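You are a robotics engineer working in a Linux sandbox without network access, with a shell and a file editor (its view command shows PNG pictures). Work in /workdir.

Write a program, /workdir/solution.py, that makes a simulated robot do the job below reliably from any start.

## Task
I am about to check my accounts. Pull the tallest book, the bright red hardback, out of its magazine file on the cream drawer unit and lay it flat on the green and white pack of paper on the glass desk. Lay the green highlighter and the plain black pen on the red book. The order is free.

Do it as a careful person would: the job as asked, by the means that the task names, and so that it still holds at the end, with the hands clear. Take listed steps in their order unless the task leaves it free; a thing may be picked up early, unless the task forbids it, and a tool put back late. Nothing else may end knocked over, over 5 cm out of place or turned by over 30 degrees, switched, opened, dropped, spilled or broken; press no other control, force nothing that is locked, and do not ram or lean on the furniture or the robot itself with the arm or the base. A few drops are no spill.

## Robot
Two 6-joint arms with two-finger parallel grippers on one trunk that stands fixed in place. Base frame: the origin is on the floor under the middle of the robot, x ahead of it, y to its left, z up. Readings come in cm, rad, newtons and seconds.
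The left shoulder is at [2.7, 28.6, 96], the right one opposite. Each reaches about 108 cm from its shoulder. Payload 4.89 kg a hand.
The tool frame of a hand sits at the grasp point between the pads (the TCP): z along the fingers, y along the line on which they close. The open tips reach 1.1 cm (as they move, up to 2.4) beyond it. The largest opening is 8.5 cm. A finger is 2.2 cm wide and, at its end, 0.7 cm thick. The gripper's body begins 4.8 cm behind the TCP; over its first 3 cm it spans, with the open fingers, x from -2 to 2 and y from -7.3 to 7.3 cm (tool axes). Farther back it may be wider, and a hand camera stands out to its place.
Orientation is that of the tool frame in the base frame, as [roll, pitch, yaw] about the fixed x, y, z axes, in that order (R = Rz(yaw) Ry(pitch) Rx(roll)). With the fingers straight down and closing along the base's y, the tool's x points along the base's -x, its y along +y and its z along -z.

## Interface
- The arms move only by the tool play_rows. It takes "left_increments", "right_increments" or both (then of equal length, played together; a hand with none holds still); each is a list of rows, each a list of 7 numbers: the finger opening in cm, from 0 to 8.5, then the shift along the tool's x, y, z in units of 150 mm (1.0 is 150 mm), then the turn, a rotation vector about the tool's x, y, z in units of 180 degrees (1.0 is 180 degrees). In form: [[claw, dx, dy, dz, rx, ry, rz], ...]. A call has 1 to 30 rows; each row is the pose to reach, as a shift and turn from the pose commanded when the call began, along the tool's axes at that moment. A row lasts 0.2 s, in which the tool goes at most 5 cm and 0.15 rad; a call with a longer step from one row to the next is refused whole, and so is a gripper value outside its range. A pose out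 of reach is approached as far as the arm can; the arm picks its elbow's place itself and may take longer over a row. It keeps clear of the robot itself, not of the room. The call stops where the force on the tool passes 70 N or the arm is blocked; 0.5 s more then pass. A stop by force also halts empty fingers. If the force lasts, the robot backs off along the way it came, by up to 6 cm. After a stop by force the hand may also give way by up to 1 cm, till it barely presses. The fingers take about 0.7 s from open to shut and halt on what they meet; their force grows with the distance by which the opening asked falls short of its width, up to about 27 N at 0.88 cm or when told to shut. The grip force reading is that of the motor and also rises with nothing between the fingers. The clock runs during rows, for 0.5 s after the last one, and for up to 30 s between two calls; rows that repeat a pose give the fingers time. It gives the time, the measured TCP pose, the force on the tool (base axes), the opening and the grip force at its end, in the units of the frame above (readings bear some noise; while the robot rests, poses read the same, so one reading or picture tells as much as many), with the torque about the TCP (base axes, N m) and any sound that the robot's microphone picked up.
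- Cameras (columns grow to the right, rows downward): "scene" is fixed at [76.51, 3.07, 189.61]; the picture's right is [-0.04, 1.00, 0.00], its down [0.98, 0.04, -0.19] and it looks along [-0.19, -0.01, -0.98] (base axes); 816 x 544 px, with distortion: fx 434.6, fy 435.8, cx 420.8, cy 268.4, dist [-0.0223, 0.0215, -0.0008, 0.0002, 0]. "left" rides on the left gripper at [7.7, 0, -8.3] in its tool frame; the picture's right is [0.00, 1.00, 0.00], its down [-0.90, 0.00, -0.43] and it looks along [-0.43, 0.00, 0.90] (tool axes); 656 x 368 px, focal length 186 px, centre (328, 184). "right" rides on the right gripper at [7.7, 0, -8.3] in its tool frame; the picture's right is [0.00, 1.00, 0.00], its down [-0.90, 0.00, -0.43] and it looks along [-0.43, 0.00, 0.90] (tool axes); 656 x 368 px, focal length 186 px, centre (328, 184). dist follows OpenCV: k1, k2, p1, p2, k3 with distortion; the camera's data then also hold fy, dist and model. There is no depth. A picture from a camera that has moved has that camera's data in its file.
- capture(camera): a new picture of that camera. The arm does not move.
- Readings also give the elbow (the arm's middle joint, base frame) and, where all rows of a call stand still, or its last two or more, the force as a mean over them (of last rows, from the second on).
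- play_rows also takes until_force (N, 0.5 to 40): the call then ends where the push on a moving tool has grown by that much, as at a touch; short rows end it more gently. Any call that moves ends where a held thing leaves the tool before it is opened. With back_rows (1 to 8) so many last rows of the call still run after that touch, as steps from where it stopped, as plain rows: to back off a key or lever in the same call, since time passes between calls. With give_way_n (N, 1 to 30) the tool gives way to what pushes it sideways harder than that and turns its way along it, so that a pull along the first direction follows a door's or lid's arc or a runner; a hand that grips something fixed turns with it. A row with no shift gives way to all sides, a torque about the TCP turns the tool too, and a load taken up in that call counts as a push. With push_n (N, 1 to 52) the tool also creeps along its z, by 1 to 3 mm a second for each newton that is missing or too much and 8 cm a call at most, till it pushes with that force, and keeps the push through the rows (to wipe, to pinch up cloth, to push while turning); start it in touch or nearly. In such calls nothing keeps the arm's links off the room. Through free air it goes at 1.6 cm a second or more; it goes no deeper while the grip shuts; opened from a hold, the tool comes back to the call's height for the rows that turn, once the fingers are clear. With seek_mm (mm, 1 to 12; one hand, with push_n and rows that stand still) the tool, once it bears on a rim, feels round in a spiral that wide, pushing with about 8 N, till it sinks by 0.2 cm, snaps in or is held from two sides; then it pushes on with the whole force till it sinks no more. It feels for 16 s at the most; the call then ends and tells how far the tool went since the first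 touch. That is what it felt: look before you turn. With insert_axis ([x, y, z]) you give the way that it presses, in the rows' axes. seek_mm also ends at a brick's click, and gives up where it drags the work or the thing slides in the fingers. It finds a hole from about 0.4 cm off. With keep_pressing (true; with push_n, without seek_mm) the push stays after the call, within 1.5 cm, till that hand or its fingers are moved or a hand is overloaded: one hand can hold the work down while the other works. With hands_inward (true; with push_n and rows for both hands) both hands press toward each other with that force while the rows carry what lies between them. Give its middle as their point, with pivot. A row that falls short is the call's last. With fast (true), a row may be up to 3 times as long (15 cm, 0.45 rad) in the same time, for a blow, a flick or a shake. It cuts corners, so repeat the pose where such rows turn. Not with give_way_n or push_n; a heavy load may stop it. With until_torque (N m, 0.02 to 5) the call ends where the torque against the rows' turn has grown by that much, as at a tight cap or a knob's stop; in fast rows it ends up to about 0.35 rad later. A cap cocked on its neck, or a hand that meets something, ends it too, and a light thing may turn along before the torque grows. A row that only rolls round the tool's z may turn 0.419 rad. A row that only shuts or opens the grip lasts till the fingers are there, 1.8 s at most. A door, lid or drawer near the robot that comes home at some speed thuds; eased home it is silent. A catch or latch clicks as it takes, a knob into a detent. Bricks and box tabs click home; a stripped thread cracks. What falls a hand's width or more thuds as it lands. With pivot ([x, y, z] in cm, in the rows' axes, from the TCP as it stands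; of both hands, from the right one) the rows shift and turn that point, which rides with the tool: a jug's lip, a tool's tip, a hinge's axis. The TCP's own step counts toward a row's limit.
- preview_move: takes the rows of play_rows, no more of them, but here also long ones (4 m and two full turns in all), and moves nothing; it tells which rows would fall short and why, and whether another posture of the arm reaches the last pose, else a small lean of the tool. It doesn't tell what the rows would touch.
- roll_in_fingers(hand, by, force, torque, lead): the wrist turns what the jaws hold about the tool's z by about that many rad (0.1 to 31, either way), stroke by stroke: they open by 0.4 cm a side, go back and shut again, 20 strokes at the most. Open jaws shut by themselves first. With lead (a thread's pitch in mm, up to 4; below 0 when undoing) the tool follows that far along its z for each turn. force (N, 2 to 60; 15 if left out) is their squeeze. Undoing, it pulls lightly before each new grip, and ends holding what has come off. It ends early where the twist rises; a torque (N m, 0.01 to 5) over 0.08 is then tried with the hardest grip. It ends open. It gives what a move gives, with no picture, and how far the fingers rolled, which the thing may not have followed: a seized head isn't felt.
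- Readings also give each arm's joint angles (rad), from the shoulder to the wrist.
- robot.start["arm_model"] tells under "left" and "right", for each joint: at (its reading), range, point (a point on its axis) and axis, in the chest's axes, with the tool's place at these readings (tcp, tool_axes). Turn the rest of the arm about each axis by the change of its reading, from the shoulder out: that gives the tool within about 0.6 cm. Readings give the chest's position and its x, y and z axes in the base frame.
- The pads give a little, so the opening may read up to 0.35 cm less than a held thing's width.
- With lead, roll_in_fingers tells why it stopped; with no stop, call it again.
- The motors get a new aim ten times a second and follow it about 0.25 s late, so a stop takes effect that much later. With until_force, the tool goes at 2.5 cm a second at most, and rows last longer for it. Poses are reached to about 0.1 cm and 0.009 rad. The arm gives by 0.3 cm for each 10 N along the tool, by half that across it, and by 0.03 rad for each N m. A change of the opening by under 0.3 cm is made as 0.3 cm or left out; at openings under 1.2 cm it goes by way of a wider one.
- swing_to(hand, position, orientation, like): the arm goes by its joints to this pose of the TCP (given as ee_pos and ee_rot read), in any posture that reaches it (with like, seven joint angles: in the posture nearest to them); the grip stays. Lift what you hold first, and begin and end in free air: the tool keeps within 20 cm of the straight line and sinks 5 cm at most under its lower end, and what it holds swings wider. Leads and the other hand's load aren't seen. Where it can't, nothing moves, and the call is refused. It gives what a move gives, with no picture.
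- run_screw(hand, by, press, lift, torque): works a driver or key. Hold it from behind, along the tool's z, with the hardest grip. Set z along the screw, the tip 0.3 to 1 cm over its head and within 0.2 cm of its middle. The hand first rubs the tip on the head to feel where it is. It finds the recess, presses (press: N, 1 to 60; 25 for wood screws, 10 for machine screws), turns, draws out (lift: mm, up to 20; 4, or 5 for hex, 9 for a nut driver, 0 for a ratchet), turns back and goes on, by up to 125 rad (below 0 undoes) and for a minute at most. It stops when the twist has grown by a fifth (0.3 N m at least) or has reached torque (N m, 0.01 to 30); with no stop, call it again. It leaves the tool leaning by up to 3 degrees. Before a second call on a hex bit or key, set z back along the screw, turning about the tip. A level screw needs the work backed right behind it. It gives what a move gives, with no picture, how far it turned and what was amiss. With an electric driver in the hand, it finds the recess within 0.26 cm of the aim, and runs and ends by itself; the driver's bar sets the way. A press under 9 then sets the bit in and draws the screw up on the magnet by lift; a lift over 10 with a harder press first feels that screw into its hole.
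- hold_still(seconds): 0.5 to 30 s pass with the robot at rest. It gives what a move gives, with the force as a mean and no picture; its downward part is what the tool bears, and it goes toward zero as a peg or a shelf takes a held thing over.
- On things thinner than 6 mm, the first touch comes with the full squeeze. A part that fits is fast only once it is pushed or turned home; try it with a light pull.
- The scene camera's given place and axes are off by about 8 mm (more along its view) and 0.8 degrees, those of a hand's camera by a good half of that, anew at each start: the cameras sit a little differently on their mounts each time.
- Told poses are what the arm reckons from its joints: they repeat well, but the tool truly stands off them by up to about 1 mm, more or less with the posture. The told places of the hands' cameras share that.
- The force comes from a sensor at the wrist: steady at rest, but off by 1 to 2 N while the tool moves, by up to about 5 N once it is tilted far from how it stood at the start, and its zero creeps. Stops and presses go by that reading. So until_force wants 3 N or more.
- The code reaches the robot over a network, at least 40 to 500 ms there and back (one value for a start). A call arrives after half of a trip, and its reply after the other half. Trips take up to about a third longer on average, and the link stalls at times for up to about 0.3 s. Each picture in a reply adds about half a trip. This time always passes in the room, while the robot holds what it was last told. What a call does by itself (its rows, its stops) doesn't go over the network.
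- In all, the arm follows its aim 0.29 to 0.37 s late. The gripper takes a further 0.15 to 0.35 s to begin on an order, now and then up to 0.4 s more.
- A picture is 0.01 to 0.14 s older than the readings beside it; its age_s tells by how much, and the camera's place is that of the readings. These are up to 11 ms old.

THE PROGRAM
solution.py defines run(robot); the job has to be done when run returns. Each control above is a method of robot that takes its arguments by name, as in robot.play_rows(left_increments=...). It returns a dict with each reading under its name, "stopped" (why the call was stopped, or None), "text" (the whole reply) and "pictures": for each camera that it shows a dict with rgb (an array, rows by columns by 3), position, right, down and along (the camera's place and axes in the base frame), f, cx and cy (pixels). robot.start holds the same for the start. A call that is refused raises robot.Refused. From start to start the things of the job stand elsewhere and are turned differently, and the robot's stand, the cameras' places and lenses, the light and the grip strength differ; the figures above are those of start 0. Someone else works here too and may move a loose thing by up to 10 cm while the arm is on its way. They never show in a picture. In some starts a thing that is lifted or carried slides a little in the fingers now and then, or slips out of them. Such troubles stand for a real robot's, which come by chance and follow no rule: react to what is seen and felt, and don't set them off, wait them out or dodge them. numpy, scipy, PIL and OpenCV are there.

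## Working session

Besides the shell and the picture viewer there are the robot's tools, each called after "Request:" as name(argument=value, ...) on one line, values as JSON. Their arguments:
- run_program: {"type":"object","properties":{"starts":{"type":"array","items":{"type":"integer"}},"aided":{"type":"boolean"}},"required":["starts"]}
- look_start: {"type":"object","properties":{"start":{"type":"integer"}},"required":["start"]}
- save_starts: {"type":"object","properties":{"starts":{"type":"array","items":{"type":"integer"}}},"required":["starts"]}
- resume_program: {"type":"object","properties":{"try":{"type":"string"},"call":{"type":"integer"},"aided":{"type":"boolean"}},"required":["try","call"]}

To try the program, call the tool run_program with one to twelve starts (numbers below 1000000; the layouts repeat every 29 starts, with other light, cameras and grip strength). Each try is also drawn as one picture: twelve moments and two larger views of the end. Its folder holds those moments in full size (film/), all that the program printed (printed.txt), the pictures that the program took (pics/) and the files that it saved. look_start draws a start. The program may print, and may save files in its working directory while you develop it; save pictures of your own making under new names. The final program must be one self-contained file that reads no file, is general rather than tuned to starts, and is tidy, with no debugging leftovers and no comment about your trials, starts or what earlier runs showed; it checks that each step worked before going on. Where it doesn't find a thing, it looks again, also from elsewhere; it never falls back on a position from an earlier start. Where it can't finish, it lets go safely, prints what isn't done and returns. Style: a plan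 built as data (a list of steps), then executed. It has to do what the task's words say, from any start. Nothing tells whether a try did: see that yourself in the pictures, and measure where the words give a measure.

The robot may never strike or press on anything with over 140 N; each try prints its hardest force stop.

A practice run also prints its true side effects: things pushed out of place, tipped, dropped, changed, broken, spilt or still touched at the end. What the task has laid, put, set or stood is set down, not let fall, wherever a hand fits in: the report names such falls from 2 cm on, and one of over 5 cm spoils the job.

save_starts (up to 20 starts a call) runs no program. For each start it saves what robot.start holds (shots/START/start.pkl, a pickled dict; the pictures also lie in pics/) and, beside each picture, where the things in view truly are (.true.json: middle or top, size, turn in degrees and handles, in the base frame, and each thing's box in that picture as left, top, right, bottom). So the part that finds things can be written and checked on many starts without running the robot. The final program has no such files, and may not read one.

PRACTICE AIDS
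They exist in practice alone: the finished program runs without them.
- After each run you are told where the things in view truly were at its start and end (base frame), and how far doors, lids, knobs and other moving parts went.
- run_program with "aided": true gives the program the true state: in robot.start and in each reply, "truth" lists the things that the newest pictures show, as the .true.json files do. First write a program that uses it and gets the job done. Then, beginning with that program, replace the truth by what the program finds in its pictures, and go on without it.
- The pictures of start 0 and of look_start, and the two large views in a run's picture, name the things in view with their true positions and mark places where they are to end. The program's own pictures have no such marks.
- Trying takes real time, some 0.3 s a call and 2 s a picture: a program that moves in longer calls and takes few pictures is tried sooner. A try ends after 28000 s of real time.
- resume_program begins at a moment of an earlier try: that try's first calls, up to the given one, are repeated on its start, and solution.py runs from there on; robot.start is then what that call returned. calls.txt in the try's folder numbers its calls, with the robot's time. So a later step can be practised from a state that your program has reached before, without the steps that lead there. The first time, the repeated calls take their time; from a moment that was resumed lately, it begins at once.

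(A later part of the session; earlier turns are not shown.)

Request:
run_program(starts=[12,13,14,15,16,17,18,19,20,21,23,24], aided=true)

```text
start 12: the program ran to its end; ended at 30 s after 27 calls; force stops 0; side effects: none; picture: runs/009_start12/film.png
truly, at the start (base frame, cm): red hardback notebook middle [89.0, -12.8, 86.4], turned 0.0 degrees; ream of paper middle [52.0, 9.5, 82.6], turned -84.0 degrees; plain black pen middle [66.1, -18.2, 69.7], turned 160.0 degrees; highlighter middle [73.1, 5.3, 80.8], turned 63.0 degrees
truly, at the end (base frame, cm): red hardback notebook middle [89.0, -12.8, 86.4], turned 0.0 degrees; ream of paper middle [52.0, 9.5, 82.6], turned -84.0 degrees; plain black pen middle [66.1, -18.2, 69.7], turned 160.0 degrees; highlighter middle [73.1, 5.3, 80.8], turned 63.0 degrees; lilac notebook middle [89.1, -14.9, 85.0], turned -1.0 degrees; white notebook middle [89.3, -18.3, 84.3], turned 0.0 degrees; red hardback notebook cover middle [89.3, -13.5, 86.5], turned to -0.0 degrees (shut 0.0, open 185.0); black hardback notebook middle [86.7, -25.4, 80.6], turned 0.0 degrees; small brown notebook middle [86.4, -27.4, 80.5], turned 0.0 degrees; red diary middle [88.2, -23.0, 82.1], turned 0.0 degrees; black hardback notebook cover middle [87.0, -26.0, 80.6], turned to -0.0 degrees (shut 0.0, open 185.0); pink exercise book middle [88.2, -24.0, 81.7], turned 0.0 degrees; lilac notebook cover middle [89.8, -15.9, 84.8], turned to 0.0 degrees (shut 0.0, open 180.0); pink exercise book cover middle [88.2, -24.2, 81.8], turned to -0.0 degrees (shut 0.0, open 185.0); red diary cover middle [88.5, -23.7, 82.1], turned to -0.0 degrees (shut 0.0, open 185.0); maroon notebook middle [89.4, -11.1, 84.9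], turned 0.0 degrees
truly, parts that move: dial turns from 0 (shut) to 355 (open) degrees: 0 at the start, 0 to 0 on the way, 0 at the end; red hardback notebook cover turns from 0 (shut) to 185 (open) degrees: -0 at the start, -0 to -0 on the way, -0 at the end; maroon notebook cover turns from 0 (shut) to 180 (open) degrees: 0 at the start, 0 to 0 on the way, 0 at the end; lilac notebook cover turns from 0 (shut) to 180 (open) degrees: 0 at the start, 0 to 0 on the way, 0 at the end; white notebook cover turns from 0 (shut) to 180 (open) degrees: 0 at the start, 0 to 0 on the way, 0 at the end; tablet cover turns from 0 (shut) to 180 (open) degrees: -0 at the start, -0 to -0 on the way, -0 at the end; red diary cover turns from 0 (shut) to 185 (open) degrees: -0 at the start, -0 to -0 on the way, -0 at the end; pink exercise book cover turns from 0 (shut) to 185 (open) degrees: -0 at the start, -0 to -0 on the way, -0 at the end

start 13: the program ran to its end; ended at 40 s after 27 calls; force stops 0; side effects: none; picture: runs/009_start13/film.png
truly, at the start (base frame, cm): red hardback notebook middle [89.0, -7.8, 86.4], turned 0.0 degrees; ream of paper middle [49.3, 13.3, 82.6], turned 92.0 degrees; plain black pen middle [67.7, -22.5, 69.7], turned 121.0 degrees; highlighter middle [71.5, 11.0, 80.8], turned 122.0 degrees
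truly, at the end (base frame, cm): red hardback notebook middle [89.0, -7.8, 86.4], turned 0.0 degrees; ream of paper middle [49.3, 13.3, 82.6], turned 92.0 degrees; plain black pen middle [67.7, -22.5, 69.7], turned 121.0 degrees; highlighter middle [71.5, 11.0, 80.8], turned 122.0 degrees; small brown notebook middle [86.4, -22.4, 80.5], turned 0.0 degrees; black hardback notebook middle [86.7, -20.4, 80.6], turned 0.0 degrees; black hardback notebook cover middle [87.0, -21.0, 80.6], turned to -0.0 degrees (shut 0.0, open 185.0); small brown notebook cover middle [87.1, -23.5, 80.5], turned to -0.0 degrees (shut 0.0, open 180.0); pink exercise book cover middle [88.2, -19.2, 81.8], turned to -0.0 degrees (shut 0.0, open 185.0); pink exercise book middle [88.2, -19.0, 81.7], turned 0.0 degrees; red diary middle [88.2, -18.0, 82.1], turned 0.0 degrees; red diary cover middle [88.5, -18.7, 82.1], turned to -0.0 degrees (shut 0.0, open 185.0); striped exercise book middle [88.6, -19.4, 80.6], turned 0.0 degrees; white notebook middle [89.3, -13.3, 84.3], turned 0.0 degrees; white notebook cover middle [89.9, -14.3, 84.4], turned to 0.0 degrees (shut 0.0, open 180.0); lilac notebook middle [89.1, -9.9, 85.0], turned -1.0 degrees
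truly, parts that move: dial turns from 0 (shut) to 355 (open) degrees: 0 at the start, 0 to 0 on the way, 0 at the end; red hardback notebook cover turns from 0 (shut) to 185 (open) degrees: -0 at the start, -0 to -0 on the way, -0 at the end; maroon notebook cover turns from 0 (shut) to 180 (open) degrees: 0 at the start, 0 to 0 on the way, 0 at the end; lilac notebook cover turns from 0 (shut) to 180 (open) degrees: 0 at the start, 0 to 0 on the way, 0 at the end; white notebook cover turns from 0 (shut) to 180 (open) degrees: 0 at the start, 0 to 0 on the way, 0 at the end; tablet cover turns from 0 (shut) to 180 (open) degrees: -0 at the start, -0 to -0 on the way, -0 at the end; red diary cover turns from 0 (shut) to 185 (open) degrees: -0 at the start, -0 to -0 on the way, -0 at the end; pink exercise book cover turns from 0 (shut) to 185 (open) degrees: -0 at the start, -0 to -0 on the way, -0 at the end

start 14: the program ran to its end; ended at 33 s after 27 calls; force stops 0; side effects: none; picture: runs/009_start14/film.png
truly, at the start (base frame, cm): red hardback notebook middle [89.0, -7.8, 86.4], turned 0.0 degrees; ream of paper middle [50.0, 18.0, 82.6], turned 0.0 degrees; plain black pen middle [64.2, -7.5, 69.7], turned -107.0 degrees; highlighter middle [73.0, 11.8, 80.8], turned -22.0 degrees
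truly, at the end (base frame, cm): red hardback notebook middle [89.0, -7.8, 86.4], turned 0.0 degrees; ream of paper middle [50.0, 18.0, 82.6], turned 0.0 degrees; plain black pen middle [64.2, -7.5, 69.7], turned -107.0 degrees; highlighter middle [73.0, 11.8, 80.8], turned -22.0 degrees; red hardback notebook cover middle [89.3, -8.5, 86.5], turned to -0.0 degrees (shut 0.0, open 185.0); lilac notebook middle [89.1, -9.9, 85.0], turned -1.0 degrees; plastic folder middle [89.2, -5.3, 85.1], turned 0.0 degrees; maroon notebook middle [89.4, -6.1, 84.9], turned 0.0 degrees; white notebook middle [89.3, -13.3, 84.3], turned 0.0 degrees; maroon notebook cover middle [89.8, -6.7, 85.0], turned to 0.0 degrees (shut 0.0, open 180.0); lilac notebook cover middle [89.8, -10.9, 84.8], turned to 0.0 degrees (shut 0.0, open 180.0); white notebook cover middle [89.9, -14.3, 84.4], turned to 0.0 degrees (shut 0.0, open 180.0); red diary middle [88.2, -18.0, 82.1], turned 0.0 degrees; black hardback notebook middle [86.7, -20.4, 80.6], turned 0.0 degrees; small brown notebook middle [86.4, -22.4, 80.5], turned 0.0 degrees; pink exercise book middle [88.2, -19.0, 81.7], turned 0.0 degrees
truly, parts that move: dial turns from 0 (shut) to 355 (open) degrees: 0 at the start, 0 to 0 on the way, 0 at the end; red hardback notebook cover turns from 0 (shut) to 185 (open) degrees: -0 at the start, -0 to -0 on the way, -0 at the end; maroon notebook cover turns from 0 (shut) to 180 (open) degrees: 0 at the start, 0 to 0 on the way, 0 at the end; lilac notebook cover turns from 0 (shut) to 180 (open) degrees: 0 at the start, 0 to 0 on the way, 0 at the end; white notebook cover turns from 0 (shut) to 180 (open) degrees: 0 at the start, 0 to 0 on the way, 0 at the end; tablet cover turns from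 0 (shut) to 180 (open) degrees: -0 at the start, -0 to -0 on the way, -0 at the end; red diary cover turns from 0 (shut) to 185 (open) degrees: -0 at the start, -0 to -0 on the way, -0 at the end; pink exercise book cover turns from 0 (shut) to 185 (open) degrees: -0 at the start, -0 to -0 on the way, -0 at the end

start 15: the program ran to its end; ended at 33 s after 27 calls; force stops 0; side effects: none; picture: runs/009_start15/film.png
truly, at the start (base frame, cm): red hardback notebook middle [89.0, -7.8, 86.4], turned 0.0 degrees; ream of paper middle [49.5, 10.5, 82.6], turned 73.0 degrees; plain black pen middle [73.1, -10.5, 69.7], turned 82.0 degrees; highlighter middle [78.6, 12.3, 80.8], turned -175.0 degrees
truly, at the end (base frame, cm): red hardback notebook middle [89.0, -7.8, 86.4], turned 0.0 degrees; ream of paper middle [49.5, 10.5, 82.6], turned 73.0 degrees; plain black pen middle [73.1, -10.5, 69.7], turned 82.0 degrees; highlighter middle [78.6, 12.3, 80.8], turned -175.0 degrees; red hardback notebook cover middle [89.3, -8.5, 86.5], turned to -0.0 degrees (shut 0.0, open 185.0); lilac notebook middle [89.1, -9.9, 85.0], turned -1.0 degrees; white notebook middle [89.3, -13.3, 84.3], turned 0.0 degrees; maroon notebook middle [89.4, -6.1, 84.9], turned 0.0 degrees; plastic folder middle [89.2, -5.3, 85.1], turned 0.0 degrees; lilac notebook cover middle [89.8, -10.9, 84.8], turned to 0.0 degrees (shut 0.0, open 180.0); maroon notebook cover middle [89.8, -6.7, 85.0], turned to 0.0 degrees (shut 0.0, open 180.0); white notebook cover middle [89.9, -14.3, 84.4], turned to 0.0 degrees (shut 0.0, open 180.0); red diary middle [88.2, -18.0, 82.1], turned 0.0 degrees; black hardback notebook middle [86.7, -20.4, 80.6], turned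 0.0 degrees; pink exercise book middle [88.2, -19.0, 81.7], turned 0.0 degrees; red diary cover middle [88.5, -18.7, 82.1], turned to -0.0 degrees (shut 0.0, open 185.0)
truly, parts that move: dial turns from 0 (shut) to 355 (open) degrees: 0 at the start, 0 to 0 on the way, 0 at the end; red hardback notebook cover turns from 0 (shut) to 185 (open) degrees: -0 at the start, -0 to -0 on the way, -0 at the end; maroon notebook cover turns from 0 (shut) to 180 (open) degrees: 0 at the start, 0 to 0 on the way, 0 at the end; lilac notebook cover turns from 0 (shut) to 180 (open) degrees: 0 at the start, 0 to 0 on the way, 0 at the end; white notebook cover turns from 0 (shut) to 180 (open) degrees: 0 at the start, 0 to 0 on the way, 0 at the end; tablet cover turns from 0 (shut) to 180 (open) degrees: -0 at the start, -0 to -0 on the way, -0 at the end; red diary cover turns from 0 (shut) to 185 (open) degrees: -0 at the start, -0 to -0 on the way, -0 at the end; pink exercise book cover turns from 0 (shut) to 185 (open) degrees: -0 at the start, -0 to -0 on the way, -0 at the end

start 16: the program ran to its end; ended at 34 s after 27 calls; force stops 0; side effects: none; picture: runs/009_start16/film.png
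truly, at the start (base frame, cm): red hardback notebook middle [94.0, -7.8, 86.4], turned 0.0 degrees; ream of paper middle [55.0, 18.0, 82.6], turned 0.0 degrees; plain black pen middle [73.4, -10.2, 69.7], turned 65.0 degrees; highlighter middle [75.6, 2.4, 80.8], turned -20.0 degrees
truly, at the end (base frame, cm): red hardback notebook middle [94.0, -7.8, 86.4], turned 0.0 degrees; ream of paper middle [55.0, 18.0, 82.6], turned 0.0 degrees; plain black pen middle [73.4, -10.2, 69.7], turned 65.0 degrees; highlighter middle [75.6, 2.4, 80.8], turned -20.0 degrees; red hardback notebook cover middle [94.3, -8.5, 86.5], turned to -0.0 degrees (shut 0.0, open 185.0); lilac notebook middle [94.1, -9.9, 85.0], turned -1.0 degrees; white notebook middle [94.3, -13.3, 84.3], turned 0.0 degrees; maroon notebook middle [94.4, -6.1, 84.9], turned 0.0 degrees; plastic folder middle [94.2, -5.3, 85.1], turned 0.0 degrees; lilac notebook cover middle [94.8, -10.9, 84.8], turned to 0.0 degrees (shut 0.0, open 180.0); maroon notebook cover middle [94.8, -6.7, 85.0], turned to 0.0 degrees (shut 0.0, open 180.0); red diary middle [93.2, -18.0, 82.1], turned 0.0 degrees; black hardback notebook middle [91.7, -20.5, 80.6], turned 0.0 degrees; white notebook cover middle [94.9, -14.3, 84.4], turned to 0.0 degrees (shut 0.0, open 180.0); small brown notebook middle [91.4, -22.4, 80.5], turned 0.0 degrees; pink exercise book middle [93.2, -19.0, 81.7], turned 0.0 degrees
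truly, parts that move: red hardback notebook cover turns from 0 (shut) to 185 (open) degrees: -0 at the start, -0 to -0 on the way, -0 at the end; maroon notebook cover turns from 0 (shut) to 180 (open) degrees: 0 at the start, 0 to 0 on the way, 0 at the end; lilac notebook cover turns from 0 (shut) to 180 (open) degrees: 0 at the start, 0 to 0 on the way, 0 at the end; white notebook cover turns from 0 (shut) to 180 (open) degrees: 0 at the start, 0 to 0 on the way, 0 at the end; tablet cover turns from 0 (shut) to 180 (open) degrees: -0 at the start, -0 to -0 on the way, -0 at the end; red diary cover turns from 0 (shut) to 185 (open) degrees: -0 at the start, -0 to -0 on the way, -0 at the end

start 17: the program ran to its end; ended at 29 s after 27 calls; force stops 0; side effects: none; picture: runs/009_start17/film.png
truly, at the start (base frame, cm): red hardback notebook middle [89.0, -7.8, 86.4], turned 0.0 degrees; ream of paper middle [50.0, 18.0, 82.6], turned 0.0 degrees; plain black pen middle [69.1, -8.0, 69.7], turned 30.0 degrees; highlighter middle [68.0, 0.9, 80.8], turned 23.0 degrees
truly, at the end (base frame, cm): red hardback notebook middle [89.0, -7.8, 86.4], turned 0.0 degrees; ream of paper middle [50.0, 18.0, 82.6], turned 0.0 degrees; plain black pen middle [69.1, -8.0, 69.7], turned 30.0 degrees; highlighter middle [68.0, 0.9, 80.8], turned 23.0 degrees; red hardback notebook cover middle [89.3, -8.5, 86.5], turned to -0.0 degrees (shut 0.0, open 185.0); lilac notebook middle [89.1, -9.9, 85.0], turned -1.0 degrees; maroon notebook middle [89.4, -6.1, 84.9], turned 0.0 degrees; plastic folder middle [89.2, -5.3, 85.1], turned 0.0 degrees; white notebook middle [89.3, -13.3, 84.3], turned 0.0 degrees; maroon notebook cover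 middle [89.8, -6.7, 85.0], turned to 0.0 degrees (shut 0.0, open 180.0); lilac notebook cover middle [89.8, -10.9, 84.8], turned to 0.0 degrees (shut 0.0, open 180.0); white notebook cover middle [89.9, -14.3, 84.4], turned to 0.0 degrees (shut 0.0, open 180.0); red diary middle [88.2, -18.0, 82.1], turned 0.0 degrees; black hardback notebook middle [86.7, -20.4, 80.6], turned 0.0 degrees; pink exercise book middle [88.2, -19.0, 81.7], turned 0.0 degrees; red diary cover middle [88.5, -18.7, 82.1], turned to -0.0 degrees (shut 0.0, open 185.0)
truly, parts that move: dial turns from 0 (shut) to 355 (open) degrees: 0 at the start, 0 to 0 on the way, 0 at the end; red hardback notebook cover turns from 0 (shut) to 185 (open) degrees: -0 at the start, -0 to -0 on the way, -0 at the end; maroon notebook cover turns from 0 (shut) to 180 (open) degrees: 0 at the start, 0 to 0 on the way, 0 at the end; lilac notebook cover turns from 0 (shut) to 180 (open) degrees: 0 at the start, 0 to 0 on the way, 0 at the end; white notebook cover turns from 0 (shut) to 180 (open) degrees: 0 at the start, 0 to 0 on the way, 0 at the end; tablet cover turns from 0 (shut) to 180 (open) degrees: -0 at the start, -0 to -0 on the way, -0 at the end; red diary cover turns from 0 (shut) to 185 (open) degrees: -0 at the start, -0 to -0 on the way, -0 at the end; pink exercise book cover turns from 0 (shut) to 185 (open) degrees: -0 at the start, -0 to -0 on the way, -0 at the end

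start 18: the program ran to its end; ended at 36 s after 27 calls; force stops 0; side effects: none; picture: runs/009_start18/film.png
truly, at the start (base frame, cm): red hardback notebook middle [89.0, -7.8, 86.4], turned 0.0 degrees; ream of paper middle [49.4, 14.2, 82.6], turned -100.0 degrees; plain black pen middle [71.5, -7.5, 69.7], turned -91.0 degrees; highlighter middle [75.1, 10.4, 80.8], turned -160.0 degrees
truly, at the end (base frame, cm): red hardback notebook middle [89.0, -7.8, 86.4], turned 0.0 degrees; ream of paper middle [49.4, 14.2, 82.6], turned -100.0 degrees; plain black pen middle [71.5, -7.5, 69.7], turned -91.0 degrees; highlighter middle [75.1, 10.4, 80.8], turned -160.0 degrees; red hardback notebook cover middle [89.3, -8.4, 86.5], turned to -0.0 degrees (shut 0.0, open 185.0); lilac notebook middle [89.1, -9.9, 85.0], turned -1.0 degrees; plastic folder middle [89.2, -5.3, 85.1], turned 0.0 degrees; maroon notebook middle [89.4, -6.1, 84.9], turned 0.0 degrees; maroon notebook cover middle [89.8, -6.7, 85.0], turned to 0.0 degrees (shut 0.0, open 180.0); white notebook middle [89.3, -13.3, 84.3], turned 0.0 degrees; lilac notebook cover middle [89.8, -10.9, 84.8], turned to 0.0 degrees (shut 0.0, open 180.0); white notebook cover middle [89.9, -14.3, 84.4], turned to 0.0 degrees (shut 0.0, open 180.0); red diary middle [88.2, -17.9, 82.1], turned 0.0 degrees; black hardback notebook middle [86.7, -20.4, 80.6], turned 0.0 degrees; pink exercise book middle [88.2, -19.0, 81.7], turned 0.0 degrees; red diary cover middle [88.5, -18.7, 82.1], turned to -0.0 degrees (shut 0.0, open 185.0)
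truly, parts that move: dial turns from 0 (shut) to 355 (open) degrees: 0 at the start, 0 to 0 on the way, 0 at the end; red hardback notebook cover turns from 0 (shut) to 185 (open) degrees: -0 at the start, -0 to -0 on the way, -0 at the end; maroon notebook cover turns from 0 (shut) to 180 (open) degrees: 0 at the start, 0 to 0 on the way, 0 at the end; lilac notebook cover turns from 0 (shut) to 180 (open) degrees: 0 at the start, 0 to 0 on the way, 0 at the end; white notebook cover turns from 0 (shut) to 180 (open) degrees: 0 at the start, 0 to 0 on the way, 0 at the end; tablet cover turns from 0 (shut) to 180 (open) degrees: -0 at the start, -0 to -0 on the way, -0 at the end; red diary cover turns from 0 (shut) to 185 (open) degrees: -0 at the start, -0 to -0 on the way, -0 at the end; pink exercise book cover turns from 0 (shut) to 185 (open) degrees: -0 at the start, -0 to -0 on the way, -0 at the end

start 19: the program ran to its end; ended at 30 s after 27 calls; force stops 0; side effects: none; picture: runs/009_start19/film.png
truly, at the start (base frame, cm): red hardback notebook middle [94.0, -12.8, 86.4], turned 0.0 degrees; ream of paper middle [55.0, 13.0, 82.6], turned 0.0 degrees; plain black pen middle [76.2, -25.3, 69.7], turned 58.0 degrees; highlighter middle [88.9, -0.1, 80.8], turned -108.0 degrees
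truly, at the end (base frame, cm): red hardback notebook middle [94.0, -12.8, 86.4], turned 0.0 degrees; ream of paper middle [55.0, 13.0, 82.6], turned 0.0 degrees; plain black pen middle [76.2, -25.3, 69.7], turned 58.0 degrees; highlighter middle [88.9, -0.1, 80.8], turned -108.0 degrees; small brown notebook middle [91.4, -27.4, 80.5], turned 0.0 degrees; black hardback notebook middle [91.7, -25.5, 80.6], turned 0.0 degrees; black hardback notebook cover middle [92.0, -26.0, 80.6], turned to -0.0 degrees (shut 0.0, open 185.0); small brown notebook cover middle [92.1, -28.5, 80.5], turned to -0.0 degrees (shut 0.0, open 180.0); red diary middle [93.2, -23.0, 82.1], turned 0.0 degrees; pink exercise book middle [93.2, -24.0, 81.7], turned 0.0 degrees; pink exercise book cover middle [93.2, -24.2, 81.8], turned to -0.0 degrees (shut 0.0, open 185.0); red diary cover middle [93.5, -23.7, 82.1], turned to -0.0 degrees (shut 0.0, open 185.0); white notebook middle [94.3, -18.3, 84.3], turned 0.0 degrees; striped exercise book middle [93.6, -24.4, 80.6], turned 0.0 degrees; striped exercise book cover middle [93.6, -24.8, 80.7], turned to -0.0 degrees (shut 0.0, open 185.0); white notebook cover middle [94.9, -19.3, 84.4], turned to 0.0 degrees (shut 0.0, open 180.0)
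truly, parts that move: red hardback notebook cover turns from 0 (shut) to 185 (open) degrees: -0 at the start, -0 to -0 on the way, -0 at the end; maroon notebook cover turns from 0 (shut) to 180 (open) degrees: 0 at the start, 0 to 0 on the way, 0 at the end; lilac notebook cover turns from 0 (shut) to 180 (open) degrees: 0 at the start, 0 to 0 on the way, 0 at the end; white notebook cover turns from 0 (shut) to 180 (open) degrees: 0 at the start, 0 to 0 on the way, 0 at the end; tablet cover turns from 0 (shut) to 180 (open) degrees: -0 at the start, -0 to -0 on the way, -0 at the end; red diary cover turns from 0 (shut) to 185 (open) degrees: -0 at the start, -0 to -0 on the way, -0 at the end; black hardback notebook cover turns from 0 (shut) to 185 (open) degrees: -0 at the start, -0 to -0 on the way, -0 at the end; small brown notebook cover turns from 0 (shut) to 180 (open) degrees: -0 at the start, -0 to -0 on the way, -0 at the end

start 20: the program ran to its end; ended at 32 s after 27 calls; force stops 0; side effects: none; picture: runs/009_start20/film.png
truly, at the start (base frame, cm): red hardback notebook middle [89.0, -12.8, 86.4], turned 0.0 degrees; ream of paper middle [51.0, 9.9, 82.6], turned -101.0 degrees; plain black pen middle [70.4, -18.5, 69.7], turned 98.0 degrees; highlighter middle [75.4, 5.6, 80.8], turned 151.0 degrees
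truly, at the end (base frame, cm): red hardback notebook middle [89.0, -12.8, 86.4], turned 0.0 degrees; ream of paper middle [51.0, 9.9, 82.6], turned -101.0 degrees; plain black pen middle [70.4, -18.5, 69.7], turned 98.0 degrees; highlighter middle [75.4, 5.6, 80.8], turned 151.0 degrees; lilac notebook middle [89.1, -14.9, 85.0], turned -1.0 degrees; white notebook middle [89.3, -18.3, 84.3], turned 0.0 degrees; red hardback notebook cover middle [89.3, -13.5, 86.5], turned to -0.0 degrees (shut 0.0, open 185.0); black hardback notebook middle [86.7, -25.4, 80.6], turned 0.0 degrees; small brown notebook middle [86.4, -27.4, 80.5], turned 0.0 degrees; red diary middle [88.2, -23.0, 82.1], turned 0.0 degrees; lilac notebook cover middle [89.8, -15.9, 84.8], turned to 0.0 degrees (shut 0.0, open 180.0); black hardback notebook cover middle [87.0, -26.0, 80.6], turned to -0.0 degrees (shut 0.0, open 185.0); pink exercise book middle [88.2, -24.0, 81.7], turned 0.0 degrees; pink exercise book cover middle [88.2, -24.2, 81.8], turned to -0.0 degrees (shut 0.0, open 185.0); white notebook cover middle [89.9, -19.3, 84.4], turned to 0.0 degrees (shut 0.0, open 180.0); red diary cover middle [88.5, -23.7, 82.1], turned to -0.0 degrees (shut 0.0, open 185.0)
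truly, parts that move: dial turns from 0 (shut) to 355 (open) degrees: 0 at the start, 0 to 0 on the way, 0 at the end; red hardback notebook cover turns from 0 (shut) to 185 (open) degrees: -0 at the start, -0 to -0 on the way, -0 at the end; maroon notebook cover turns from 0 (shut) to 180 (open) degrees: 0 at the start, 0 to 0 on the way, 0 at the end; lilac notebook cover turns from 0 (shut) to 180 (open) degrees: 0 at the start, 0 to 0 on the way, 0 at the end; white notebook cover turns from 0 (shut) to 180 (open) degrees: 0 at the start, 0 to 0 on the way, 0 at the end; tablet cover turns from 0 (shut) to 180 (open) degrees: -0 at the start, -0 to -0 on the way, -0 at the end; red diary cover turns from 0 (shut) to 185 (open) degrees: -0 at the start, -0 to -0 on the way, -0 at the end; pink exercise book cover turns from 0 (shut) to 185 (open) degrees: -0 at the start, -0 to -0 on the way, -0 at the end

start 21: the program ran to its end; ended at 32 s after 27 calls; force stops 0; side effects: none; picture: runs/009_start21/film.png
truly, at the start (base frame, cm): red hardback notebook middle [89.0, -2.8, 86.4], turned 0.0 degrees; ream of paper middle [50.0, 23.0, 82.6], turned 0.0 degrees; plain black pen middle [66.0, -16.1, 69.7], turned 116.0 degrees; highlighter middle [79.9, 18.2, 80.8], turned 14.0 degrees
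truly, at the end (base frame, cm): red hardback notebook middle [89.0, -2.8, 86.4], turned 0.0 degrees; ream of paper middle [50.0, 23.0, 82.6], turned 0.0 degrees; plain black pen middle [66.0, -16.1, 69.7], turned 116.0 degrees; highlighter middle [79.9, 18.2, 80.8], turned 14.0 degrees; small brown notebook middle [86.4, -17.4, 80.5], turned 0.0 degrees; black hardback notebook middle [86.7, -15.4, 80.6], turned 0.0 degrees; black hardback notebook cover middle [87.0, -16.0, 80.6], turned to -0.0 degrees (shut 0.0, open 185.0); small brown notebook cover middle [87.1, -18.5, 80.5], turned to -0.0 degrees (shut 0.0, open 180.0); pink exercise book middle [88.2, -14.0, 81.7], turned 0.0 degrees; pink exercise book cover middle [88.3, -14.2, 81.8], turned to -0.0 degrees (shut 0.0, open 185.0); red diary middle [88.2, -12.9, 82.1], turned 0.0 degrees; red diary cover middle [88.5, -13.7, 82.1], turned to -0.0 degrees (shut 0.0, open 185.0); striped exercise book middle [88.6, -14.4, 80.6], turned 0.0 degrees; white notebook middle [89.3, -8.3, 84.3], turned 0.0 degrees; white notebook cover middle [89.9, -9.3, 84.4], turned to 0.0 degrees (shut 0.0, open 180.0); lilac notebook middle [89.1, -4.9, 85.0], turned -1.0 degrees
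truly, parts that move: dial turns from 0 (shut) to 355 (open) degrees: 0 at the start, 0 to 0 on the way, 0 at the end; red hardback notebook cover turns from 0 (shut) to 185 (open) degrees: -0 at the start, -0 to -0 on the way, -0 at the end; maroon notebook cover turns from 0 (shut) to 180 (open) degrees: 0 at the start, 0 to 0 on the way, 0 at the end; lilac notebook cover turns from 0 (shut) to 180 (open) degrees: 0 at the start, 0 to 0 on the way, 0 at the end; white notebook cover turns from 0 (shut) to 180 (open) degrees: 0 at the start, 0 to 0 on the way, 0 at the end; tablet cover turns from 0 (shut) to 180 (open) degrees: -0 at the start, -0 to -0 on the way, -0 at the end; red diary cover turns from 0 (shut) to 185 (open) degrees: -0 at the start, -0 to -0 on the way, -0 at the end; pink exercise book cover turns from 0 (shut) to 185 (open) degrees: -0 at the start, -0 to -0 on the way, -0 at the end

start 23: the program ran to its end; ended at 42 s after 27 calls; force stops 0; side effects: none; picture: runs/009_start23/film.png
truly, at the start (base frame, cm): red hardback notebook middle [89.0, -7.8, 86.4], turned 0.0 degrees; ream of paper middle [52.7, 10.5, 82.6], turned -92.0 degrees; plain black pen middle [67.6, -26.3, 69.7], turned -16.0 degrees; highlighter middle [69.7, 8.1, 80.8], turned -114.0 degrees
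truly, at the end (base frame, cm): red hardback notebook middle [89.0, -7.8, 86.4], turned 0.0 degrees; ream of paper middle [52.7, 10.5, 82.6], turned -92.0 degrees; plain black pen middle [67.6, -26.3, 69.7], turned -16.0 degrees; highlighter middle [69.7, 8.1, 80.8], turned -114.0 degrees; small brown notebook middle [86.4, -22.4, 80.5], turned 0.0 degrees; small brown notebook cover middle [87.1, -23.5, 80.5], turned to -0.0 degrees (shut 0.0, open 180.0); black hardback notebook middle [86.7, -20.4, 80.6], turned 0.0 degrees; black hardback notebook cover middle [87.0, -21.0, 80.6], turned to -0.0 degrees (shut 0.0, open 185.0); pink exercise book cover middle [88.2, -19.2, 81.8], turned to -0.0 degrees (shut 0.0, open 185.0); pink exercise book middle [88.2, -19.0, 81.7], turned 0.0 degrees; red diary middle [88.2, -18.0, 82.1], turned 0.0 degrees; red diary cover middle [88.5, -18.7, 82.1], turned to -0.0 degrees (shut 0.0, open 185.0); striped exercise book middle [88.6, -19.4, 80.6], turned 0.0 degrees; white notebook middle [89.3, -13.3, 84.3], turned 0.0 degrees; white notebook cover middle [89.9, -14.3, 84.4], turned to 0.0 degrees (shut 0.0, open 180.0); lilac notebook middle [89.1, -9.9, 85.0], turned -1.0 degrees
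truly, parts that move: dial turns from 0 (shut) to 355 (open) degrees: 0 at the start, 0 to 0 on the way, 0 at the end; red hardback notebook cover turns from 0 (shut) to 185 (open) degrees: -0 at the start, -0 to -0 on the way, -0 at the end; maroon notebook cover turns from 0 (shut) to 180 (open) degrees: 0 at the start, 0 to 0 on the way, 0 at the end; lilac notebook cover turns from 0 (shut) to 180 (open) degrees: 0 at the start, 0 to 0 on the way, 0 at the end; white notebook cover turns from 0 (shut) to 180 (open) degrees: 0 at the start, 0 to 0 on the way, 0 at the end; tablet cover turns from 0 (shut) to 180 (open) degrees: -0 at the start, -0 to -0 on the way, -0 at the end; red diary cover turns from 0 (shut) to 185 (open) degrees: -0 at the start, -0 to -0 on the way, -0 at the end; pink exercise book cover turns from 0 (shut) to 185 (open) degrees: -0 at the start, -0 to -0 on the way, -0 at the end

start 24: the program ran to its end; ended at 39 s after 27 calls; force stops 0; side effects: none; picture: runs/009_start24/film.png
truly, at the start (base frame, cm): red hardback notebook middle [89.0, -7.8, 86.4], turned 0.0 degrees; ream of paper middle [51.7, 10.0, 82.6], turned -84.0 degrees; plain black pen middle [66.1, -23.8, 69.7], turned -176.0 degrees; highlighter middle [68.0, 9.4, 80.8], turned 89.0 degrees
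truly, at the end (base frame, cm): red hardback notebook middle [89.0, -7.8, 86.4], turned 0.0 degrees; ream of paper middle [51.7, 10.0, 82.6], turned -84.0 degrees; plain black pen middle [66.1, -23.8, 69.7], turned -176.0 degrees; highlighter middle [68.0, 9.4, 80.8], turned 89.0 degrees; small brown notebook middle [86.4, -22.4, 80.5], turned 0.0 degrees; black hardback notebook middle [86.7, -20.4, 80.6], turned 0.0 degrees; black hardback notebook cover middle [87.0, -21.0, 80.6], turned to -0.0 degrees (shut 0.0, open 185.0); small brown notebook cover middle [87.1, -23.5, 80.5], turned to -0.0 degrees (shut 0.0, open 180.0); pink exercise book cover middle [88.3, -19.2, 81.8], turned to -0.0 degrees (shut 0.0, open 185.0); pink exercise book middle [88.2, -19.0, 81.7], turned 0.0 degrees; red diary middle [88.2, -17.9, 82.1], turned 0.0 degrees; red diary cover middle [88.5, -18.7, 82.1], turned to -0.0 degrees (shut 0.0, open 185.0); striped exercise book middle [88.6, -19.4, 80.6], turned 0.0 degrees; white notebook middle [89.3, -13.3, 84.3], turned 0.0 degrees; white notebook cover middle [89.9, -14.3, 84.4], turned to 0.0 degrees (shut 0.0, open 180.0); lilac notebook middle [89.1, -9.9, 85.0], turned -1.0 degrees
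truly, parts that move: dial turns from 0 (shut) to 355 (open) degrees: 0 at the start, 0 to 0 on the way, 0 at the end; red hardback notebook cover turns from 0 (shut) to 185 (open) degrees: -0 at the start, -0 to -0 on the way, -0 at the end; maroon notebook cover turns from 0 (shut) to 180 (open) degrees: 0 at the start, 0 to 0 on the way, 0 at the end; lilac notebook cover turns from 0 (shut) to 180 (open) degrees: 0 at the start, 0 to 0 on the way, 0 at the end; white notebook cover turns from 0 (shut) to 180 (open) degrees: 0 at the start, 0 to 0 on the way, 0 at the end; tablet cover turns from 0 (shut) to 180 (open) degrees: -0 at the start, -0 to -0 on the way, -0 at the end; red diary cover turns from 0 (shut) to 185 (open) degrees: -0 at the start, -0 to -0 on the way, -0 at the end; pink exercise book cover turns from 0 (shut) to 185 (open) degrees: -0 at the start, -0 to -0 on the way, -0 at the end
```

```bash
cd /workdir; ls; ls dev runs | head -120; cat dev/base.py dev/quiet.py dev/e4.py dev/e5.py
```

```text
dev
mont.py
pics
runs
shots
solution.py
start0
tab.py
v
dev:
base.py
e1.py
e2.py
e3.py
e4.py
e5.py
kin.py
model.py
quiet.py
sheet.py
t1.py
t2.py
t3.py
vis.py

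runs:
003_start0
004_start0
005_start0
006_start0
007_start0
007_start3
008_start1
008_start10
008_start11
008_start2
008_start4
008_start5
008_start6
008_start7
008_start8
008_start9
009_start12
009_start13
009_start14
009_start15
009_start16
009_start17
009_start18
009_start19
009_start20
009_start21
009_start23
009_start24
import numpy as np, cv2, pickle
from scipy.spatial.transform import Rotation as Rot
np.set_printoptions(precision=2,suppress=True,linewidth=200)
def frame(z,x):
    z=np.array(z,float); z/=np.linalg.norm(z); x=np.array(x,float); x-=z*(x@z); x/=np.linalg.norm(x)
    return np.column_stack([x,np.cross(z,x),z])
def rotv(v): return Rot.from_rotvec(v).as_matrix()
class B:
    def __init__(s,robot):
        s.r=robot; s.st=dict(robot.start); s.gap={h:min(8.5,s.st[h+'_finger_gap']) for h in('left','right')}; s.n=0; s.log=[]
    def up(s,rep,tag=''):
        s.st.update(rep); 
        return rep
    def pose(s,h): return np.array(s.st[h+'_ee_pos']),Rot.from_euler('xyz',s.st[h+'_ee_rot']).as_matrix()
    def show(s,h,tag=''):
        t=s.st; p,R=s.pose(h)
        print(tag,t['time'],p,'F',t[h+'_force'],'T',t[h+'_torque'],'gap',t[h+'_finger_gap'],t[h+'_finger_force'],'q',np.array(t[h+'_joint angles']),t.get('stopped'))
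    def move(s,h,p=None,R=None,gap=None,step=3.,turn=0.12,hold=0,**kw):
        p0,R0=s.pose(h); p=p0 if p is None else np.array(p,float); R=R0 if R is None else R
        if gap is not None: s.gap[h]=gap
        rv=Rot.from_matrix(R0.T@R).as_rotvec()
        n=int(max(1,np.ceil(np.linalg.norm(p-p0)/step),np.ceil(np.linalg.norm(rv)/turn)))
        path=[(p0+(p-p0)*k/n,R0@rotv(rv*k/n)) for k in range(1,n+1)]+[(p,R)]*hold
        return s.path(h,path,**kw)
    def path(s,h,path,**kw):
        for i in range(0,len(path),30):
            p0,R0=s.pose(h)
            rows=[[s.gap[h],*(R0.T@(p-p0)/15),*(Rot.from_matrix(R0.T@R).as_rotvec()/np.pi)] for p,R in path[i:i+30]]
            rep=s.up(s.r.play_rows(**{h+'_increments':[[float(v) for v in r] for r in rows]},**kw))
            if rep['stopped']: break
        s.show(h,'move'); return rep
    def swing(s,h,p,R,like=None):
        kw={} if like is None else dict(like=[float(v) for v in like])
        rep=s.up(s.r.swing_to(hand=h,position=[float(v) for v in p],orientation=[float(v) for v in Rot.from_matrix(R).as_euler('xyz')],**kw)); s.show(h,'swing'); return rep
    def cap(s,c,tag):
        rep=s.r.capture(camera=c); pickle.dump(rep,open(f'{tag}.pkl','wb')); return rep
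def truth(rep,name):
    return [t for t in rep['truth'] if t['name'].startswith(name)][0]
import builtins
_log=open('log.txt','w')
def print(*a): builtins.print(*a,file=_log,flush=True)
UP=np.array([0,0,1.])
def toolR(u,w,th):
    t=np.radians(th); return frame(np.sin(t)*u-np.cos(t)*w, -(np.cos(t)*u+np.sin(t)*w))
def hd(a): return np.array([np.cos(np.radians(a)),np.sin(np.radians(a)),0])
def tip(g): return float(np.interp(g,[0,1.6,3,5,7,8.5],[2.3,2.35,2.3,2.1,1.65,1.1]))
def tb(b,tag):
    rep=b.cap('scene',tag)
    print('   ',tag,[(t['name'][:4],t['centre'],t.get('yaw'),t.get('tilt'),t.get('foot_top_z'),t.get('now')) for t in rep['truth'] if t['name'].startswith(('red h','ream'))])
    return rep
def run(robot):
    b=B(robot); h='right'
    c=np.array(truth(robot.start,'red hard')['centre'])
    b.move('left',[42,58,122],frame([0,-.3,-.95],[0,1,0]))
    X=hd(0); R=toolR(X,UP,52)
    b.move(h,[c[0]-22,c[1],118],R,step=4.5)
    b.move(h,[c[0]-5,c[1],111],gap=3.6,step=4); b.cap(h,'a')
    g=np.array([c[0]-2.0,c[1],103.45])
    b.move(h,g,step=1.5); b.cap(h,'b')
    b.move(h,gap=0,hold=1)
    b.move(h,g+[0,0,3],step=.8,hold=2)
    b.move(h,g+[0,0,18],step=1.5)
    b.move(h,g+[-27,0,19],step=2); rep=tb(b,'c')
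    rm=truth(rep,'ream'); rc=np.r_[rm['centre'][:2],85.2]
    psi=(rm['yaw']-140)%180+140
    yaw=psi-90
    y1=min(yaw,135); th2=float(np.interp(psi,[180,270],[35,-20]))
    spot=rc+(5*hd(psi) if psi>225 else 0)
    u=hd(y1); g1=spot-2*u+UP*34.15
    b.move(h,g1+UP*3,toolR(u,UP,52),step=2,turn=.1,hold=2)
    b.move(h,g1-UP*1.5,step=.3,until_force=5)
    tb(b,'d'); b.cap('left','e')
    p=b.pose(h)[0]; b.move(h,p,gap=2.2,hold=3)
    # regrasp
    depth=1.3
    g2=spot+UP*(34.3-depth)-u*0.5*np.sin(np.radians(th2))
    b.move(h,g2,toolR(u,UP,th2),step=.3,turn=.08)
    b.move(h,gap=0,hold=1); tb(b,'f'); b.cap(h,'g')
    p,R=b.pose(h)
    Bk=np.column_stack([u,UP,np.cross(u,UP)]); foot=spot-0.8*Bk[:,2]
    pb=Bk.T@(p-foot); Rb=Bk.T@R
    def at(foot,yaw,el):
        u=hd(yaw); wf=np.cross(UP,u); e=np.radians(el); w=np.cos(e)*wf+np.sin(e)*UP
        M=np.column_stack([u,w,np.cross(u,w)]); return foot+M@pb,M@Rb
    b.move(h,p+UP*1.5,step=.5,hold=2)
    wf=hd(psi); f2=rc-13.8*wf
    b.path(h,[at(foot+(f2-foot)*t+UP*1.5,y1+(yaw-y1)*t,90-18*t) for t in np.linspace(0,1,16)[1:]]+[at(f2+UP*1.5,yaw,72)]*2)
    tb(b,'h')
    b.move(h,at(f2-UP*1,yaw,72)[0],step=.3,until_force=3)
    tau=38 if psi<225 else 25
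    for e0,e1 in((72,55),(55,tau)):
        b.path(h,[at(f2,yaw,e) for e in np.linspace(e0,e1,8)[1:]]+[at(f2,yaw,e1)]*2)
    tb(b,'i'); b.cap('left','j')
    p0,R0=b.pose(h); e=np.radians(tau); w=np.cos(e)*wf+np.sin(e)*UP; n=np.cross(hd(yaw),w)
    gmax=6.
    els=np.linspace(tau,-1.0,28)[1:]
    for part in (els[:9],els[9:18],els[18:]):
        p1,R1=b.pose(h); rows=[]
        for el in part:
            gp=1.6+(gmax-1.6)*min(1,(tau-el)/tau*1.3)
            e=np.radians(el); w2=np.cos(e)*wf+np.sin(e)*UP
            p=p0+34.3*(w2-w)+n*(gp-1.6)/2+R0[:,2]*(2.35-tip(gp))
            rows.append([gp,*(R1.T@(p-p1)/15),0,0,0])
        b.up(robot.play_rows(right_increments=[[float(v) for v in r] for r in rows+rows[-1:]*2])); b.show(h,'hinge'); b.gap[h]=gp
        tb(b,'k%d'%el); b.cap('left','l%d'%el); b.cap('right','r%d'%el)
    p=b.pose(h)[0]
    b.move(h,p+wf*4.5+UP*1.5,step=.5); b.move(h,p+wf*6+UP*15); tb(b,'m')
UP=np.array([0,0,1.])
def hd(a): return np.array([np.cos(np.radians(a)),np.sin(np.radians(a)),0])
def aim(yaw,th,roll=0):
    u=hd(yaw); t=np.radians(th); R=frame(np.sin(t)*u-np.cos(t)*UP, -(np.cos(t)*u+np.sin(t)*UP))
    return rotv(u*np.radians(roll))@R
def run(robot):
    b=B(robot); out={'start':robot.start}
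    def cap(h,tag): out[tag]=robot.capture(camera=h); out[tag]['pose']=b.pose(h)
    for h,s in(('left',-1),('right',1)):
        b.move(h,[42,-32*s,125],aim(0,0),step=4.5,turn=.14)
    for k,(p,R) in enumerate([((45,32,112),aim(20,25)),((50,22,122),aim(-35,-20)),((48,45,116),aim(-80,10))]):
        b.move('left',p,R,step=4.5,turn=.14); cap('left','L%d'%k)
    b.move('left',[42,58,122],aim(-80,15),step=4.5,turn=.14); cap('left','L3')
    for k,(p,R) in enumerate([((50,-22,116),aim(75,10)),((52,5,120),aim(35,-20)),((55,-22,122),aim(10,20)),((58,2,122),aim(-15,20))]):
        b.move('right',p,R,step=4.5,turn=.14); cap('right','R%d'%k)
    c=np.array(truth(robot.start,'red hard')['centre'])
    b.move('right',[c[0]-14,c[1],116],aim(0,40),step=4.5,turn=.14); cap('right','book')
    for n,z in(('highl',100),('plain',90)):
        t=truth(robot.start,n); p=np.array(t['centre'])
        b.move('right',[60,-8,112],aim(0,0),step=4.5,turn=.14)
        b.move('right',[min(p[0]-8,c[0]-25),p[1],z+4],aim(0,0),step=4.5,turn=.14); cap('right',n)
    out['scene']=robot.capture(camera='scene')
    pickle.dump(out,open('data.pkl','wb'))
```

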